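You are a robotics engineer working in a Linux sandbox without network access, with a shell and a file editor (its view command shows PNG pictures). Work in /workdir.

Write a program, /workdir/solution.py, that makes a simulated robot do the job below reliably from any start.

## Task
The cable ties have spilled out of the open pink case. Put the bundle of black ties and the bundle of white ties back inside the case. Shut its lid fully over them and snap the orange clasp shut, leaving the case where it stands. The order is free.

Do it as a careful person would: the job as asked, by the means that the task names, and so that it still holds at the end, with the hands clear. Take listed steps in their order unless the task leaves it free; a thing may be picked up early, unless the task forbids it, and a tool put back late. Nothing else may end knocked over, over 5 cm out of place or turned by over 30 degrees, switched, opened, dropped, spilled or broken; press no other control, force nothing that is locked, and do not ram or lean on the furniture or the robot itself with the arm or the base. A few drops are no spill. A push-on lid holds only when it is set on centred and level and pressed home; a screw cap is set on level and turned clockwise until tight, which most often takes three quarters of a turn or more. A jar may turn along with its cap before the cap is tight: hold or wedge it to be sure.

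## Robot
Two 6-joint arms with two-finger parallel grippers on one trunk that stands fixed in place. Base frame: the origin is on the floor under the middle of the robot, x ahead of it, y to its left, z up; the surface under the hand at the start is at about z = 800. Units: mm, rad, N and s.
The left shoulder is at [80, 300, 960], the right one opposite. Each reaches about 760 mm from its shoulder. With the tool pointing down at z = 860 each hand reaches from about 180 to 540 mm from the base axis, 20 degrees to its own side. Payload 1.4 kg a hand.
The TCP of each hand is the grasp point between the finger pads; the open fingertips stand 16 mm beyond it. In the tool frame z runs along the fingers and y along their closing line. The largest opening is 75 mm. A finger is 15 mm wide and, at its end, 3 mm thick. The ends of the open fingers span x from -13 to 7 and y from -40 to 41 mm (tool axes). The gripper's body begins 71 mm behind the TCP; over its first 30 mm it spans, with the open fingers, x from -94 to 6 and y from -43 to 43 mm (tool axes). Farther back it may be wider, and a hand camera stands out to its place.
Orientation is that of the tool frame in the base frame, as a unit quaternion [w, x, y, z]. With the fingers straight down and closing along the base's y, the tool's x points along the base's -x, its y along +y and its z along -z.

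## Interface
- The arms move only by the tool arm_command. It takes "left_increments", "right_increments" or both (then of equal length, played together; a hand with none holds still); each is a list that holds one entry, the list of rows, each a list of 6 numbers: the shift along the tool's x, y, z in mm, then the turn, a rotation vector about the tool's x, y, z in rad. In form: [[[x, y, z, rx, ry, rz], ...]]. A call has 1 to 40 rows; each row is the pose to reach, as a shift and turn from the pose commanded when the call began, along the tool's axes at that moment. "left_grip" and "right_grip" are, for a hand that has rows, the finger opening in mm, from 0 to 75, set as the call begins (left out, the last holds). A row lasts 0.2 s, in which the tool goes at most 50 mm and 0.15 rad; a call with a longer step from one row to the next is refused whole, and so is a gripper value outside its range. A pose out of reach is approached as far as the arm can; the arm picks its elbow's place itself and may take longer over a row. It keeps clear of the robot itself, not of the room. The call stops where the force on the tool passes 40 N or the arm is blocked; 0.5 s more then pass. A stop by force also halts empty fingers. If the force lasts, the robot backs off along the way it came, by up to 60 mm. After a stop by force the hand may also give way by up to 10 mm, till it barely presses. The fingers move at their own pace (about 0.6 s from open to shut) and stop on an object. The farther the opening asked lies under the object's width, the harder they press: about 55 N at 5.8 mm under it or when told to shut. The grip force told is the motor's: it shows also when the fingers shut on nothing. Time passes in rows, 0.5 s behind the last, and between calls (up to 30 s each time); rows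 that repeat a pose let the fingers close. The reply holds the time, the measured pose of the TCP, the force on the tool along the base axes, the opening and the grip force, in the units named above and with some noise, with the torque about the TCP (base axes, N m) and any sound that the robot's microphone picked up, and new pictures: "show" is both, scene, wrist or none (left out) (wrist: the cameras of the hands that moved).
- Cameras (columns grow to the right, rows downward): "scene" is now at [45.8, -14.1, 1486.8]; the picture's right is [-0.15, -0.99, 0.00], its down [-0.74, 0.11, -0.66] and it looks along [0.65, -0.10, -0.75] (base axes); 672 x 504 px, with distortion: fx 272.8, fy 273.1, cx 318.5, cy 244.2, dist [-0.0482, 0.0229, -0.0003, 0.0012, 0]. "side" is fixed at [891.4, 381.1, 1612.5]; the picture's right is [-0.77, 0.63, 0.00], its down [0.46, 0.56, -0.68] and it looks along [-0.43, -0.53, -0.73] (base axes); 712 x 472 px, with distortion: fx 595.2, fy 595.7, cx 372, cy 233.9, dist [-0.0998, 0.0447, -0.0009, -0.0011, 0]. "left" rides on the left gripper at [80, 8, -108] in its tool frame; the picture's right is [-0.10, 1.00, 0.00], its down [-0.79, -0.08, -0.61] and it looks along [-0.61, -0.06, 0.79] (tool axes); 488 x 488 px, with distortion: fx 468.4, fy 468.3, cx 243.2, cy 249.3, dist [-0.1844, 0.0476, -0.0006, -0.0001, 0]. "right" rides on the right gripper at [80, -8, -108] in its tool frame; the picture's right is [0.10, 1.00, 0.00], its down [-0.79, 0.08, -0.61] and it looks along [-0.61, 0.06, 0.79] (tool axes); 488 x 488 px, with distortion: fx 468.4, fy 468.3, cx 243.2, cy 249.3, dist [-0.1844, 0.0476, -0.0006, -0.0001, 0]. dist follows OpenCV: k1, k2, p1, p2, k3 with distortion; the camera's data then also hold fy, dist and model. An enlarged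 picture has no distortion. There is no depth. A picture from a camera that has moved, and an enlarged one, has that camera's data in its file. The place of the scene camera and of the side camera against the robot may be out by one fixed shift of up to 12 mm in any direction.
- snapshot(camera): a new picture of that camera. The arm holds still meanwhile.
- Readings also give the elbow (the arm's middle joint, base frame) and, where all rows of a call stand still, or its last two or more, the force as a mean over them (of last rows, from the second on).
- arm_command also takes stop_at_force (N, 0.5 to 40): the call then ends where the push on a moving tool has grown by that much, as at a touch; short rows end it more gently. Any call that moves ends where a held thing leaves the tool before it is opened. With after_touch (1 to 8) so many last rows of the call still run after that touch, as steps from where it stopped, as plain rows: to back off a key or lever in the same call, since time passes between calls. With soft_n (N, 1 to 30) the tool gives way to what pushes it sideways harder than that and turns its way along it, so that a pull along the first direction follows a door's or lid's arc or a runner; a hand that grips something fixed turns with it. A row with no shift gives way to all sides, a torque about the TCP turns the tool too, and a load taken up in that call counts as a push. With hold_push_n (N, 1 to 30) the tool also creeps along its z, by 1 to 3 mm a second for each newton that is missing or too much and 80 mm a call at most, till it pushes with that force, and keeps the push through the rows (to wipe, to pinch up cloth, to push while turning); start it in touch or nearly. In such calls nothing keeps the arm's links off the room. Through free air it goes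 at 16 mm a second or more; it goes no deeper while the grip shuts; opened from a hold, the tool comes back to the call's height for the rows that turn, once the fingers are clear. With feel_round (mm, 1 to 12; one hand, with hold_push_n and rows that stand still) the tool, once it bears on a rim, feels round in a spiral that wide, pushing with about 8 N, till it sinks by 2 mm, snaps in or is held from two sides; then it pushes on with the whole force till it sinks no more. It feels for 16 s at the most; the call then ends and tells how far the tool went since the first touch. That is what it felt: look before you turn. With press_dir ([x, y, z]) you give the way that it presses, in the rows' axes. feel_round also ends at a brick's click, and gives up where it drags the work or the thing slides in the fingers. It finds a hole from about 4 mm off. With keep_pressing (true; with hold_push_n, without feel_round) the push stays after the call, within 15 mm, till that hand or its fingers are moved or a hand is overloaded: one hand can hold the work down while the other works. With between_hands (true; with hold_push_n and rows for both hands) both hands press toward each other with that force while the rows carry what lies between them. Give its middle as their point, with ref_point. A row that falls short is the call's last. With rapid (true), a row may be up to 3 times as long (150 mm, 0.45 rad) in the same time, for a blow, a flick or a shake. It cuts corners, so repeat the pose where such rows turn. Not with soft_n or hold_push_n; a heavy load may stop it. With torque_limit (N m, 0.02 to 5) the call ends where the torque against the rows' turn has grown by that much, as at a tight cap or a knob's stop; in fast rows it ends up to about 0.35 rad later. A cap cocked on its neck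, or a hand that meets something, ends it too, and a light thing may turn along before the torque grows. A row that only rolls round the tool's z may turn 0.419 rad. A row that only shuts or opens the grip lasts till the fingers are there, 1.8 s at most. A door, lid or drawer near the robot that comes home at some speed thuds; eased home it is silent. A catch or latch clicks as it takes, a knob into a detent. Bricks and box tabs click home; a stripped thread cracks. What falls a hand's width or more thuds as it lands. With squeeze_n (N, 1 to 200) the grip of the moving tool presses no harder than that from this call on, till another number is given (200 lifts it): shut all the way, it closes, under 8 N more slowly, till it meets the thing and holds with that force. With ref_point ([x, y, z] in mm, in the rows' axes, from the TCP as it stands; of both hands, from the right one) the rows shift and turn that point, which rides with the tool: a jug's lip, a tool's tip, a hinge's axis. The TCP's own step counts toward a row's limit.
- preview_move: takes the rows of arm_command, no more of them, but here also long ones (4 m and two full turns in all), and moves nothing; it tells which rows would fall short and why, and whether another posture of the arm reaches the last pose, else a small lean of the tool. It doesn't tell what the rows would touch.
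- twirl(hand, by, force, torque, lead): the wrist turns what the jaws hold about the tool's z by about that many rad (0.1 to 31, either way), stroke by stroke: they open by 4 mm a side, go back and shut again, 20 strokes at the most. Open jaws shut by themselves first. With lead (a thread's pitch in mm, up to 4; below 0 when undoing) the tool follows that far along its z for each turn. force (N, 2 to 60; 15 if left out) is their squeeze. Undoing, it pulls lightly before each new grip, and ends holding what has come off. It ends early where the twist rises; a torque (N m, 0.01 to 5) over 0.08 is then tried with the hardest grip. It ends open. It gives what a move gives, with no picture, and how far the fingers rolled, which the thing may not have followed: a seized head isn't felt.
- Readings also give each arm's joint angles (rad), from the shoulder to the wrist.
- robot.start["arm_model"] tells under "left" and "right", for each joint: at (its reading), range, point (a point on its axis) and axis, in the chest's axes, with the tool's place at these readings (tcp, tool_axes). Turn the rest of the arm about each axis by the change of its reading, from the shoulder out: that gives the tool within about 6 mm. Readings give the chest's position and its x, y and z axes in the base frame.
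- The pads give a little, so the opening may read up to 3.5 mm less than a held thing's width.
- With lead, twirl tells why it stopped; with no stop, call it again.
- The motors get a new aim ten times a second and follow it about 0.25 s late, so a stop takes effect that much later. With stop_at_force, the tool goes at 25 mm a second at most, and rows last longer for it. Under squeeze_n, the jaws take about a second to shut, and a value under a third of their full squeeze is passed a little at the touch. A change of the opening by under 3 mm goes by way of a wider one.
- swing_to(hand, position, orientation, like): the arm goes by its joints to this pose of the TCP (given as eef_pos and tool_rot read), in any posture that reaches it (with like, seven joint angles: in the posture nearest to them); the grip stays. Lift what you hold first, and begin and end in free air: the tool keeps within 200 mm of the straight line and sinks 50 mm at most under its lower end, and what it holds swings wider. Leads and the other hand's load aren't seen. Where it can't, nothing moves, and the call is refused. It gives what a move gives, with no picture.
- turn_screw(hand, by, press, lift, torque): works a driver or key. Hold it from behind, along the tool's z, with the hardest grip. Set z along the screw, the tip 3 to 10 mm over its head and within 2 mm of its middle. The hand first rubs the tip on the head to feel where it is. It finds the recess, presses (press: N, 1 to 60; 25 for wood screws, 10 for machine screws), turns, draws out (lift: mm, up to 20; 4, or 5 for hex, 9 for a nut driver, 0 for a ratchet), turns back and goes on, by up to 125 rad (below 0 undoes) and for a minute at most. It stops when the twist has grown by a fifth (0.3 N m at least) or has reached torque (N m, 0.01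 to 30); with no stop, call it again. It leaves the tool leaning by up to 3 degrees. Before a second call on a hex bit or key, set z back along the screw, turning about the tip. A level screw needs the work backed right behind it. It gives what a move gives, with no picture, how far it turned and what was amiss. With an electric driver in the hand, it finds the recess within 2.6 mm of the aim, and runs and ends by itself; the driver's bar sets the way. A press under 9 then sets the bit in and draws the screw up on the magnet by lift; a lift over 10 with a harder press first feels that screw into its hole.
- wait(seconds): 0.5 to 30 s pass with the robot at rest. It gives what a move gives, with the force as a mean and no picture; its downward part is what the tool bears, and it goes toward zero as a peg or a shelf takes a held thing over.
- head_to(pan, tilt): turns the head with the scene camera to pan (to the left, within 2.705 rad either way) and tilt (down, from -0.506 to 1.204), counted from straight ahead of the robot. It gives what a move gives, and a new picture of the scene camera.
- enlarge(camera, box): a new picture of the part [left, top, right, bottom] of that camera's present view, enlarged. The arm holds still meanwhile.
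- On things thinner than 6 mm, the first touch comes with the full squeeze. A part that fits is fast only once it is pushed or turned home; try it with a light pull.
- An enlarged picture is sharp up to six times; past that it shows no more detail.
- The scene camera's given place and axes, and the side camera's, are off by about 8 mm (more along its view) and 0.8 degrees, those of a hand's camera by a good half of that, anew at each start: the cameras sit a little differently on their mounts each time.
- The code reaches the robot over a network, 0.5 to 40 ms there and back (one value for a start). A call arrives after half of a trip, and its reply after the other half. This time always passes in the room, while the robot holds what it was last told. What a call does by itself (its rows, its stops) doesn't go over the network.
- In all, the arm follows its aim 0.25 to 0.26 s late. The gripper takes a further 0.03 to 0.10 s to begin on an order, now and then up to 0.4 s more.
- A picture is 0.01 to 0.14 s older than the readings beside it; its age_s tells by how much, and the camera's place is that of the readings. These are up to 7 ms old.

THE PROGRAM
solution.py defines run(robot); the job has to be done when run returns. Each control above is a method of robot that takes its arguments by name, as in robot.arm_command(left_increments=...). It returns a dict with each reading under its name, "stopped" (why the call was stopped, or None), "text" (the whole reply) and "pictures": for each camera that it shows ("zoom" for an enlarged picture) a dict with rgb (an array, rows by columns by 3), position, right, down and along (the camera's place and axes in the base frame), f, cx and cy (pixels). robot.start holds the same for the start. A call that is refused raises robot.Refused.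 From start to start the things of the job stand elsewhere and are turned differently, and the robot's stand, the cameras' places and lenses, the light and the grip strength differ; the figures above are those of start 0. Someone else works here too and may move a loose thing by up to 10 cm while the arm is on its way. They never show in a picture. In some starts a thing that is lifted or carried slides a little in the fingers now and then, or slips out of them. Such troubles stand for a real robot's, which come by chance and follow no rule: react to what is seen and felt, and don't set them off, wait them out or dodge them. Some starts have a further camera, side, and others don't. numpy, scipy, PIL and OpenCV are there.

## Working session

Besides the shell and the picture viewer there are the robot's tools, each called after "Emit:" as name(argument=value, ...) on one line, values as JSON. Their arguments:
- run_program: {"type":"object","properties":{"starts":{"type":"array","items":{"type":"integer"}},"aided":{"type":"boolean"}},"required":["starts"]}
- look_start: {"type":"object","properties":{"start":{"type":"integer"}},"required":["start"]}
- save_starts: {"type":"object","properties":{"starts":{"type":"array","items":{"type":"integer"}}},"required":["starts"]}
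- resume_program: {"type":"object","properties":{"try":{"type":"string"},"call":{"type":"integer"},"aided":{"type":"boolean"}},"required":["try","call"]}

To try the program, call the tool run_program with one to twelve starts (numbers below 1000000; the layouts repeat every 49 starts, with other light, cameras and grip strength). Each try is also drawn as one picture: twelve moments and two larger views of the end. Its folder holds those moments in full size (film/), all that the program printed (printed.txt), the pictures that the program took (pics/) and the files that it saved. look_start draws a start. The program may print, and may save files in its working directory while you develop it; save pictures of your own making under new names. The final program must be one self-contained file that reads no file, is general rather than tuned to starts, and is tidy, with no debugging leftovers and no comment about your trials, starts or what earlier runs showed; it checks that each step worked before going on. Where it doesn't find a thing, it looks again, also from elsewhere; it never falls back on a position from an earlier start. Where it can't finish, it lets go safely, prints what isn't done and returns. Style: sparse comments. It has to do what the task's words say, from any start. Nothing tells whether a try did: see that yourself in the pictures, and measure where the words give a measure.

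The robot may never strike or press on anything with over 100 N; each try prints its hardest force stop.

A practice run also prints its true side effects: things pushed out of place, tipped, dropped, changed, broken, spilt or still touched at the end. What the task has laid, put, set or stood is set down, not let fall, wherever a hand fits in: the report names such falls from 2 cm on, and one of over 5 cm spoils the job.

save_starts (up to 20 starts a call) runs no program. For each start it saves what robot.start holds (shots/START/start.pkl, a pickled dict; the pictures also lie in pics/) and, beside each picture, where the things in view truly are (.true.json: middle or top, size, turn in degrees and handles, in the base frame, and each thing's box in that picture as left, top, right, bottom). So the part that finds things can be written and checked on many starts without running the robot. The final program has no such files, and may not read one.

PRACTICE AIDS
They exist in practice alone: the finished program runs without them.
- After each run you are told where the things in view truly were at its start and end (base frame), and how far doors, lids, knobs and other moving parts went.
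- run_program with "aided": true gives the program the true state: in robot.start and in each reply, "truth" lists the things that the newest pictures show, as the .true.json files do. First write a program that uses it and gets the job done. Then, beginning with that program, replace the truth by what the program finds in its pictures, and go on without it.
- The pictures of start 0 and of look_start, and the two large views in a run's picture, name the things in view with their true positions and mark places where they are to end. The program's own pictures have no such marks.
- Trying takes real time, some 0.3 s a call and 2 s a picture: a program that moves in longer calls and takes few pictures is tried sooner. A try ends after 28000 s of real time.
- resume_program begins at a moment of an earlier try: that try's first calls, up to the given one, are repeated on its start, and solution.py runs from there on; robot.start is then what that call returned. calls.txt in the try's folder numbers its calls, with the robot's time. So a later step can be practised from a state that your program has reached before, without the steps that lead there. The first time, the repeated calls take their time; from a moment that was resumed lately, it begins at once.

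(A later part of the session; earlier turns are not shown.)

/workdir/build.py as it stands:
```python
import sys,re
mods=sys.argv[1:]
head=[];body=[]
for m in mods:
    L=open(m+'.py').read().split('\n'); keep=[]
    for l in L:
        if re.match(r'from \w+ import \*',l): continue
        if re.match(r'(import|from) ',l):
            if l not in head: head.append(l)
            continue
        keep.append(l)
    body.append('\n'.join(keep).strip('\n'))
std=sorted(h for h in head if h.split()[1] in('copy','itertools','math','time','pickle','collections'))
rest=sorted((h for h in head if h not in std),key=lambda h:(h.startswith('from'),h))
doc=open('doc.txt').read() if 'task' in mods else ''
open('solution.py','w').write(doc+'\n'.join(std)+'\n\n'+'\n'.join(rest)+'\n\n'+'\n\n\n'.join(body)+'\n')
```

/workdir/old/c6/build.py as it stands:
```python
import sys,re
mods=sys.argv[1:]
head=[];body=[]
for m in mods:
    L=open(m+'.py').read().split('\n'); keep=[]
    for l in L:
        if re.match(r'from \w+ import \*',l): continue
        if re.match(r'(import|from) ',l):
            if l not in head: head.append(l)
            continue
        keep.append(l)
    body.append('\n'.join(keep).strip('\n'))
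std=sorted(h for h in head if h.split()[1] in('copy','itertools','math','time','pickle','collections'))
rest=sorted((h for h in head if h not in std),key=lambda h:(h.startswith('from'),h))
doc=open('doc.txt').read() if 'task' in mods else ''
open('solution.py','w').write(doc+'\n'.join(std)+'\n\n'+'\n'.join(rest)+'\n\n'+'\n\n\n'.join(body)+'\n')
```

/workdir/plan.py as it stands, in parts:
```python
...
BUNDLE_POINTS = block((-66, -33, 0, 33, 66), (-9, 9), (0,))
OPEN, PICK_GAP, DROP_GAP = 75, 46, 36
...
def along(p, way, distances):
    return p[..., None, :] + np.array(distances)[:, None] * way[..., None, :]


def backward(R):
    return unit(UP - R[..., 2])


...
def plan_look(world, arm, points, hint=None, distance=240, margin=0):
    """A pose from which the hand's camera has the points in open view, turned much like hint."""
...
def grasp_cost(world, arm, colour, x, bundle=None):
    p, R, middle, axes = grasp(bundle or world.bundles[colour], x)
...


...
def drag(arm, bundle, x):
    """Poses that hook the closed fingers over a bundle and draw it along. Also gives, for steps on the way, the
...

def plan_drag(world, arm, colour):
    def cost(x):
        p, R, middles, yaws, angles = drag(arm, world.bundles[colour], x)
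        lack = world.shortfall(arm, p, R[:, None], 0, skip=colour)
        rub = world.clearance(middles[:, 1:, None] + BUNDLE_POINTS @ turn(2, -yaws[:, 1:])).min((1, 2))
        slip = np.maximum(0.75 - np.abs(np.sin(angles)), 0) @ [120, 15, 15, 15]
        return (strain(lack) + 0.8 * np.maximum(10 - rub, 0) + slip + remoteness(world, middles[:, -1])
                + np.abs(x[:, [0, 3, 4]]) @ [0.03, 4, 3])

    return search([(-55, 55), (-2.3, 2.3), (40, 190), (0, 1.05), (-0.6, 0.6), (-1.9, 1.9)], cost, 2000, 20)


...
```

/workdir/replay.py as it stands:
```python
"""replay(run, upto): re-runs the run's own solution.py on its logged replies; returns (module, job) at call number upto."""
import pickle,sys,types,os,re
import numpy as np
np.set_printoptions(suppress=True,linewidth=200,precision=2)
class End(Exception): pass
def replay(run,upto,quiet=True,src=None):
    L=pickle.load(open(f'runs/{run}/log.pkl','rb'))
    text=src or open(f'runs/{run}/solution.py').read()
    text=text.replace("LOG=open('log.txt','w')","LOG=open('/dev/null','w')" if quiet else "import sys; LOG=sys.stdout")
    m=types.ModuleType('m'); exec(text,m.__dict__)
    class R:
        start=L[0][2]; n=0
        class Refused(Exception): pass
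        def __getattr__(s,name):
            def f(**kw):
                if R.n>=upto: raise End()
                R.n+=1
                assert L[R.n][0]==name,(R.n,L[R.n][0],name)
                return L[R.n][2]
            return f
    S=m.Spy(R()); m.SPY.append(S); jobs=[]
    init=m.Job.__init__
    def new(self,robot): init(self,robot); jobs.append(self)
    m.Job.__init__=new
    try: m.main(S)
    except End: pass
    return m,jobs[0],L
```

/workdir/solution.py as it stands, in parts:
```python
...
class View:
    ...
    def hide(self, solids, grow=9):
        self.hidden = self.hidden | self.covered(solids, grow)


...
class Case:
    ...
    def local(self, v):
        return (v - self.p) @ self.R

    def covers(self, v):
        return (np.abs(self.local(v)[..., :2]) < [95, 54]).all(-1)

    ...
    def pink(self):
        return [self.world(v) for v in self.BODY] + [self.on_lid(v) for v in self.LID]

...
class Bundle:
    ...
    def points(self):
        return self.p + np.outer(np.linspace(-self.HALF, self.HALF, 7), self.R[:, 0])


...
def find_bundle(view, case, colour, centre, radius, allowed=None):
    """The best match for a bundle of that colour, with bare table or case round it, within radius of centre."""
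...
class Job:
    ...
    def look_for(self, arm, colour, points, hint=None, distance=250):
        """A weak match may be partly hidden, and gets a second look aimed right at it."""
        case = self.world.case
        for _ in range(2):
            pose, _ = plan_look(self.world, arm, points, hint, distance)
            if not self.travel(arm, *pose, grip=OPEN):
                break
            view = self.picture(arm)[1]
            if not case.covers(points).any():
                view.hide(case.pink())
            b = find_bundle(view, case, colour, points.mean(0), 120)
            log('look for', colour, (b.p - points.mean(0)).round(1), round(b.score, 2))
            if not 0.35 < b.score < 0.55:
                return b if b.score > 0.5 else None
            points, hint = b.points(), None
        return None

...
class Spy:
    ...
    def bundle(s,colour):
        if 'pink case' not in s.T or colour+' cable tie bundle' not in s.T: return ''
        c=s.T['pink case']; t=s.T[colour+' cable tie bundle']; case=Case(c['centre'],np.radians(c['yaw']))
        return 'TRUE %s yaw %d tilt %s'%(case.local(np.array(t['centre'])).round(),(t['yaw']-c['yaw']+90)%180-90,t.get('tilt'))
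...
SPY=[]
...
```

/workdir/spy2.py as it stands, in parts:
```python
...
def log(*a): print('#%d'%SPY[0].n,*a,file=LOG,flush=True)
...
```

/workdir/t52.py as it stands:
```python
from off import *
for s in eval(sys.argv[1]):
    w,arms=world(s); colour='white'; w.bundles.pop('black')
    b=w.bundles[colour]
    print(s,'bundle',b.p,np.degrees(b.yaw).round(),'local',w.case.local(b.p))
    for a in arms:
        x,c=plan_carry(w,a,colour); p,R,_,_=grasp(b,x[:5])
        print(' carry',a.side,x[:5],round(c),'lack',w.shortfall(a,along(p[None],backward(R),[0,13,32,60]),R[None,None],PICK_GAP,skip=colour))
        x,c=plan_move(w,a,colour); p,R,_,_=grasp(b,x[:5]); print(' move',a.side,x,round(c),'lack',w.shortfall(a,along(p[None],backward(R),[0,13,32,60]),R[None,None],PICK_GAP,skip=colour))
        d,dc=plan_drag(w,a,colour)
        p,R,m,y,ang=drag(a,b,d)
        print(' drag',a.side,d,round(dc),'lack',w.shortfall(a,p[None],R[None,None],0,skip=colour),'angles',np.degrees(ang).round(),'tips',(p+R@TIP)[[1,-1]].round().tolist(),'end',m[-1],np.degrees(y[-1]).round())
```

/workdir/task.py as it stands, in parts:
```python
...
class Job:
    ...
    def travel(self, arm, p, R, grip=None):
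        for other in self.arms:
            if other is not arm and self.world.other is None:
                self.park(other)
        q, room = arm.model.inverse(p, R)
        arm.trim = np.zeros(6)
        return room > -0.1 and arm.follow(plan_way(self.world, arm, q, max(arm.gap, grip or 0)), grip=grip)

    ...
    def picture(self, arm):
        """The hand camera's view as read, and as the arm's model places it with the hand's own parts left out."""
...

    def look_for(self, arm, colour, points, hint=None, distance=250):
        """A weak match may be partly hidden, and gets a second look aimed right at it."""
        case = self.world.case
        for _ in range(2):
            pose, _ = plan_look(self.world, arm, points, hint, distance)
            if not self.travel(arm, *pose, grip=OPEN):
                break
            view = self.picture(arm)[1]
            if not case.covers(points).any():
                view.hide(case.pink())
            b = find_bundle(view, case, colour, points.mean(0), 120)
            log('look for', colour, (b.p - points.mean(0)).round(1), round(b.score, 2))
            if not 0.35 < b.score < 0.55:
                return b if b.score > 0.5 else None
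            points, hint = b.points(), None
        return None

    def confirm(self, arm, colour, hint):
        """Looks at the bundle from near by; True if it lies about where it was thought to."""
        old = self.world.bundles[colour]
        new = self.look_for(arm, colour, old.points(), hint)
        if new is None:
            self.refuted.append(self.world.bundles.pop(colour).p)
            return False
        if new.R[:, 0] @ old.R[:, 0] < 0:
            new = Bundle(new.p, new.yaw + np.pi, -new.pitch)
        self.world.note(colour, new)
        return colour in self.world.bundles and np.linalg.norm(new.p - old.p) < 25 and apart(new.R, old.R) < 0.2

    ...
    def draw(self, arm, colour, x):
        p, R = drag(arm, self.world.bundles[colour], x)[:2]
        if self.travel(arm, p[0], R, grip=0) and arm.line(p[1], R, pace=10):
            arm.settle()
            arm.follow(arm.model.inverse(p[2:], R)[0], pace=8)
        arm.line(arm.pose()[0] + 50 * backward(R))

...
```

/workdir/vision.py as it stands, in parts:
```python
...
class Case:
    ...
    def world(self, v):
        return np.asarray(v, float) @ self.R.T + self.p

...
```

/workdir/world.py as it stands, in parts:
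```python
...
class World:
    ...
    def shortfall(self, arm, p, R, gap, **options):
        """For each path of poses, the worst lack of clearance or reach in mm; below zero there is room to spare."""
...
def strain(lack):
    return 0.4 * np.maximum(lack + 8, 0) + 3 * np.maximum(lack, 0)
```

View /workdir/v/pic.png

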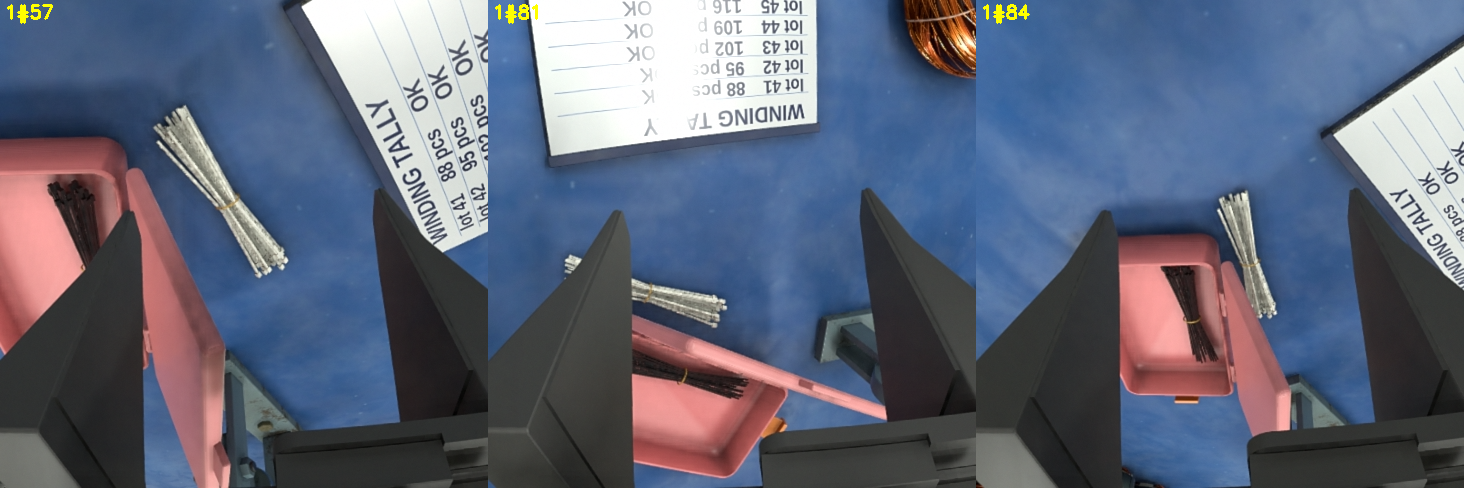

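```bash
cd /workdir && cat > t53.py <<'E'
from replay import *
for run in sys.argv[1:]:
    src=open(f'runs/{run}/solution.py').read()
    src=src.replace("""            if not case.covers(points).any():
                view.hide(case.pink())
            b = find_bundle(view, case, colour, points.mean(0), 120)
""","""            b0 = find_bundle(view, case, colour, points.mean(0), 120)
            if not case.covers(points).any():
                view.hide(case.pink())
            b = find_bundle(view, case, colour, points.mean(0), 120)
            print(SPY[0].n,colour,'hidden',case.local(b.p).round(),round(b.score,2),'bare',case.local(b0.p).round(),round(b0.score,2),SPY[0].bundle(colour))
""")
    replay(run,999,src=src)
E
OMP_NUM_THREADS=1 python3 t53.py 032_start1
```

```text
13 black hidden [-267.   51.    6.] 0.91 bare [-267.   51.    6.] 0.91 TRUE [-261.   53.    6.] yaw -31 tilt 0
47 white hidden [-223.  140.    6.] 0.16 bare [-223.  140.    6.] 0.16 TRUE [-51. 112.   6.] yaw 31 tilt 0
57 white hidden [-52. 115.   6.] 0.87 bare [-52. 115.   6.] 0.87 TRUE [-51. 112.   6.] yaw 31 tilt 0
60 white hidden [-52. 111.   6.] 0.86 bare [-52. 111.   6.] 0.86 TRUE [-51. 112.   6.] yaw 31 tilt 0
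77 white hidden [-61.  79.   6.] 0.31 bare [-61.  79.   6.] 0.31 TRUE [-64.  79.   6.] yaw 7 tilt 0
81 white hidden [-67.  80.   6.] 0.45 bare [-66.  79.   6.] 0.54 TRUE [-64.  79.   6.] yaw 7 tilt 0
84 white hidden [-68.  79.   6.] 0.51 bare [-68.  78.   6.] 0.7 TRUE [-64.  79.   6.] yaw 7 tilt 0
88 white hidden [  79. -158.    6.] 0.17 bare [  79. -158.    6.] 0.17 TRUE [-64.  79.   6.] yaw 7 tilt 0
91 white hidden [100. -11.   6.] 0.09 bare [138. -85.   6.] 0.13 TRUE [-64.  79.   6.] yaw 7 tilt 0
94 white hidden [-277.  -27.    6.] 0.16 bare [-277.  -27.    6.] 0.16 TRUE [-64.  79.   6.] yaw 7 tilt 0
97 white hidden [-61.  81.   6.] 0.24 bare [-61.  81.   6.] 0.24 TRUE [-64.  79.   6.] yaw 7 tilt 0
100 white hidden [-62. 322.   6.] 0.29 bare [-62. 322.   6.] 0.29 TRUE [-64.  79.   6.] yaw 7 tilt 0
103 white hidden [ 196. -182.    6.] 0.16 bare [ 196. -182.    6.] 0.16 TRUE [-64.  79.   6.] yaw 7 tilt 0
106 white hidden [ -64. -118.    6.] 0.15 bare [ -64. -118.    6.] 0.16 TRUE [-64.  79.   6.] yaw 7 tilt 0
109 white hidden [-219.  218.    6.] 0.15 bare [-219.  218.    6.] 0.15 TRUE [-64.  79.   6.] yaw 7 tilt 0
112 white hidden [   8. -275.    6.] 0.17 bare [   8. -275.    6.] 0.17 TRUE [-64.  79.   6.] yaw 7 tilt 0
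Stopped: the white bundle was not found. Not done: putting the bundles in, shutting the lid, shutting the clasp.
```

```bash
cd /workdir && python3 - <<'E'
s=open('task.py').read()
a=s.index("    def look_for(self"); b=s.index("    def confirm(self")
s=s[:a]+'''    def look_for(self, arm, colour, points, hint=None, distance=250):
        """A weak match may be partly hidden, and gets a second look aimed right at it."""
        for _ in range(2):
            pose, _ = plan_look(self.world, arm, points, hint, distance)
            if not self.travel(arm, *pose, grip=OPEN):
                break
            b = find_bundle(self.picture(arm)[1], self.world.case, colour, points.mean(0), 120)
            log('look for', colour, (b.p - points.mean(0)).round(1), round(b.score, 2))
            if b.score > 0.55:
                return b
            if b.score < 0.3:
                break
            points, hint, distance = b.points(), None, 250
        return None

'''+s[b:]
s=s.replace("""        p, R = drag(arm, self.world.bundles[colour], x)[:2]
        if self.travel(arm, p[0], R, grip=0)""","""        p, R = drag(arm, self.world.bundles[colour], plan_drag(self.world, arm, colour, x)[0])[:2]
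        if self.travel(arm, p[0], R, grip=0)""")
open('task.py','w').write(s)
s=open('plan.py').read()
s=s.replace("def plan_drag(world, arm, colour):","def plan_drag(world, arm, colour, seed=None):")
s=s.replace("(-0.6, 0.6), (-1.9, 1.9)], cost, 2000, 20)","(-0.6, 0.6), (-1.9, 1.9)], cost, 2000, 20, seed)")
s=s.replace("""    lack = world.shortfall(arm, along(p, backward(R), [0, 13, 32, 60]), R[:, None], PICK_GAP, skip=colour)
""","""    held = middle[:, None, None] + BUNDLE_POINTS[::2, :1] * axes[:, None, None, :, 0]
    lack = world.shortfall(arm, along(p, backward(R), [0, 13, 32, 60]), R[:, None], PICK_GAP, held=held, skip=colour)
""")
open('plan.py','w').write(s)
E
OMP_NUM_THREADS=1 python3 t52.py "[1]" > /tmp/a.txt & OMP_NUM_THREADS=1 python3 t52.py "[19,44]"; wait; cat /tmp/a.txt
```

```text
19 bundle [688.  -9. 806.] 180.0 local [150.45  16.45   6.  ]
 carry right [-12.13   0.92  -0.16   0.4    0.93] 87 lack [15.82]
 move right [56.    0.9   0.25 -0.09  0.93 -0.15 -0.54  3.2 ] 18 lack [-3.58]
 drag right [53.82 -1.26 53.99  0.81 -0.34 -1.24] 33 lack [-8.04] angles [74. 64. 55. 47.] tips [[639.0, -26.0, 804.0], [622.0, 32.0, 804.0]] end [667.4   18.87 806.  ] 153.0
 carry left [53.47  0.75 -0.09 -0.44  0.56] 113 lack [10.72]
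 move left [ 19.77   0.81   0.21  -0.28   0.59 -10.09   5.7   -2.08] 14 lack [-6.99]
 drag left [21.91 -1.07 42.22  0.74 -0.   -1.54] 30 lack [-8.83] angles [63. 58. 53. 49.] tips [[676.0, -28.0, 804.0], [654.0, 15.0, 804.0]] end [668.28  23.15 806.  ] 165.0
44 bundle [647.   5. 806.] -119.0 local [-17.11 180.79   6.  ]
 carry right [-27.12   0.82   0.25  -0.45   0.9 ] 16 lack [-3.03]
 move right [-27.82   0.82   0.24  -0.45   0.71   0.67   0.24  -1.4 ] 18 lack [-3.04]
 drag right [  0.49  -0.03 175.37   0.88  -0.25  -0.24] 9 lack [-7.29] angles [61. 61. 60. 60.] tips [[673.0, 4.0, 807.0], [492.0, 6.0, 807.0]] end [471.65   6.06 806.  ] -121.0
 carry left [-23.24   0.98   0.25  -0.45   0.54] 72 lack [8.35]
 move left [-56.     0.92   0.25  -0.45   0.83 -19.13 -12.44  -2.35] 36 lack [-0.08]
 drag left [ -1.28   0.01 187.93   0.64  -0.12   1.62] 6 lack [-13.28] angles [-121. -119. -118. -116.] tips [[667.0, 7.0, 804.0], [474.0, 0.0, 804.0]] end [459.27  -1.33 806.  ] -294.0
1 bundle [591. 147. 806.] 3.0 local [-50.68 112.36   6.  ]
 carry right [-54.83  -0.91  -0.06   0.     0.22] 31 lack [2.09]
 move right [-55.98  -0.88  -0.02   0.     0.41 -16.51 -14.51  -0.41] 34 lack [2.93]
 drag right [-55.    -2.3   60.01   0.92  -0.29  -1.41] 40 lack [-2.68] angles [92. 81. 70. 60.] tips [[536.0, 130.0, 804.0], [536.0, 196.0, 804.0]] end [583.2  176.87 806.  ] -210.0
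 carry left [-56.    -0.89  -0.03  -0.45   0.1 ] 24 lack [-1.1]
 move left [ 56.    -0.57  -0.25  -0.45   0.1  -19.18 -11.43   1.38] 18 lack [-9.3]
 drag left [ 0.53 -1.54 74.28  0.45 -0.39 -0.58] 32 lack [-8.22] angles [-131. -131. -131. -131.] tips [[606.0, 132.0, 804.0], [550.0, 190.0, 804.0]] end [539.01 200.04 806.  ] -356.0
```

```bash
cd /workdir && python3 - <<'E'
s=open('plan.py').read()
s=s.replace("""    return strain(lack + 3) + np.abs(x[:, :4]) @ [0.06, 3, 16, 8], middle, axes
""","""    at_end = np.maximum(np.abs(x[:, :4]) @ [1, 0, 0, 15] - 48, 0)
    return strain(lack + 3) + np.abs(x[:, :4]) @ [0.06, 3, 16, 8] + 0.6 * at_end, middle, axes
""")
open('plan.py','w').write(s)
E
cat > sm.py <<'E'
import sys,glob,re,os
for d in sorted(glob.glob(f'runs/{sys.argv[1]}_start*'),key=os.path.getmtime):
    if not os.path.exists(d+'/log.txt'): continue
    out=[]
    for l in open(d+'/log.txt'):
        w=l.split()
        if w[1]=='gripped': out.append('G%.0f'%float(w[2]))
        elif w[1]=='exact': out.append('c%.0f'%float(w[-1]))
        elif w[1]=='after': out.append(w[2])
        elif w[1]=='release': out.append('R')
        elif w[1]=='in' and float(w[3])>0.06: out.append('inplace'+w[3])
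        elif w[1]=='look' and w[2]=='case' and 'None' in l: out.append('nofit'+w[0])
        elif w[1]=='look' and w[2]=='for' and float(w[-1])<0.55: out.append('?')
        elif w[1]=='lid': out.append('lid%.0f'%float(w[2]))
        elif w[1]=='share': out.append('share'+w[2]+w[3][0]+('!' if w[4]=='None' else ''))
        elif w[1]=='hook': out.append('h(%s,%.1f)'%(w[-2],float(w[-1])))
        elif w[1]=='clasp' and w[2]!='in': out.append('cl%.0f'%float(w[3]))
        elif w[1]=='clasp': out.append('S%.0f'%float(w[4]))
        elif w[1]=='slide': out.append('sl')
        elif w[1]=='!!': out.append('['+w[0]+(' '.join(w[2:14]) if w[2]!='None' else ' '.join(w[3:])[:60].replace("{'heard': ",'').strip("}'"))+']')
    print(d[5:],' '.join(out),open(d+'/printed.txt').read().strip()[:60] if os.path.exists(d+'/printed.txt') else '')
E
python3 sm.py 032; python3 build.py kin vision arm world plan task spy2 exp10 && python3 -c "import solution"
```

```text
032_start1 c6 G25 R ? c20 G25 [#68stopped in row 2 (left hand): the held thing left the tool;] ? ? ? ? ? ? ? ? ? ? ? ? Stopped: the white bundle was not found. Not done: putting t
032_start20 c11 G25 R c15 G25 R [#69thud] lid-0 share5l share6l cl70 h(3,0.6) cl0 S1 
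032_start43 c3 G25 inplace0.076 R draw c7 G26 R lid-0 sl sl share18r cl75 h(25,2.0) cl-0 S-1 sl sl 
032_start19 c3 G25 nofit#22 R move G0 move G25 c8 G25 nofit#91 R [#113thud] lid0 share7l cl71 h(8,0.9) cl1 S1 
032_start25 c4 G25 R draw c8 G26 R [#90thud] lid-0 sl sl sl share32r cl75 h(47,2.1) cl31 h(8,1.4) cl1 S-1 sl sl 
032_start38 c2 G0 c3 G25 R draw draw draw draw draw draw draw draw draw draw Stopped: the white bundle is not in the case. Not done: putt
```

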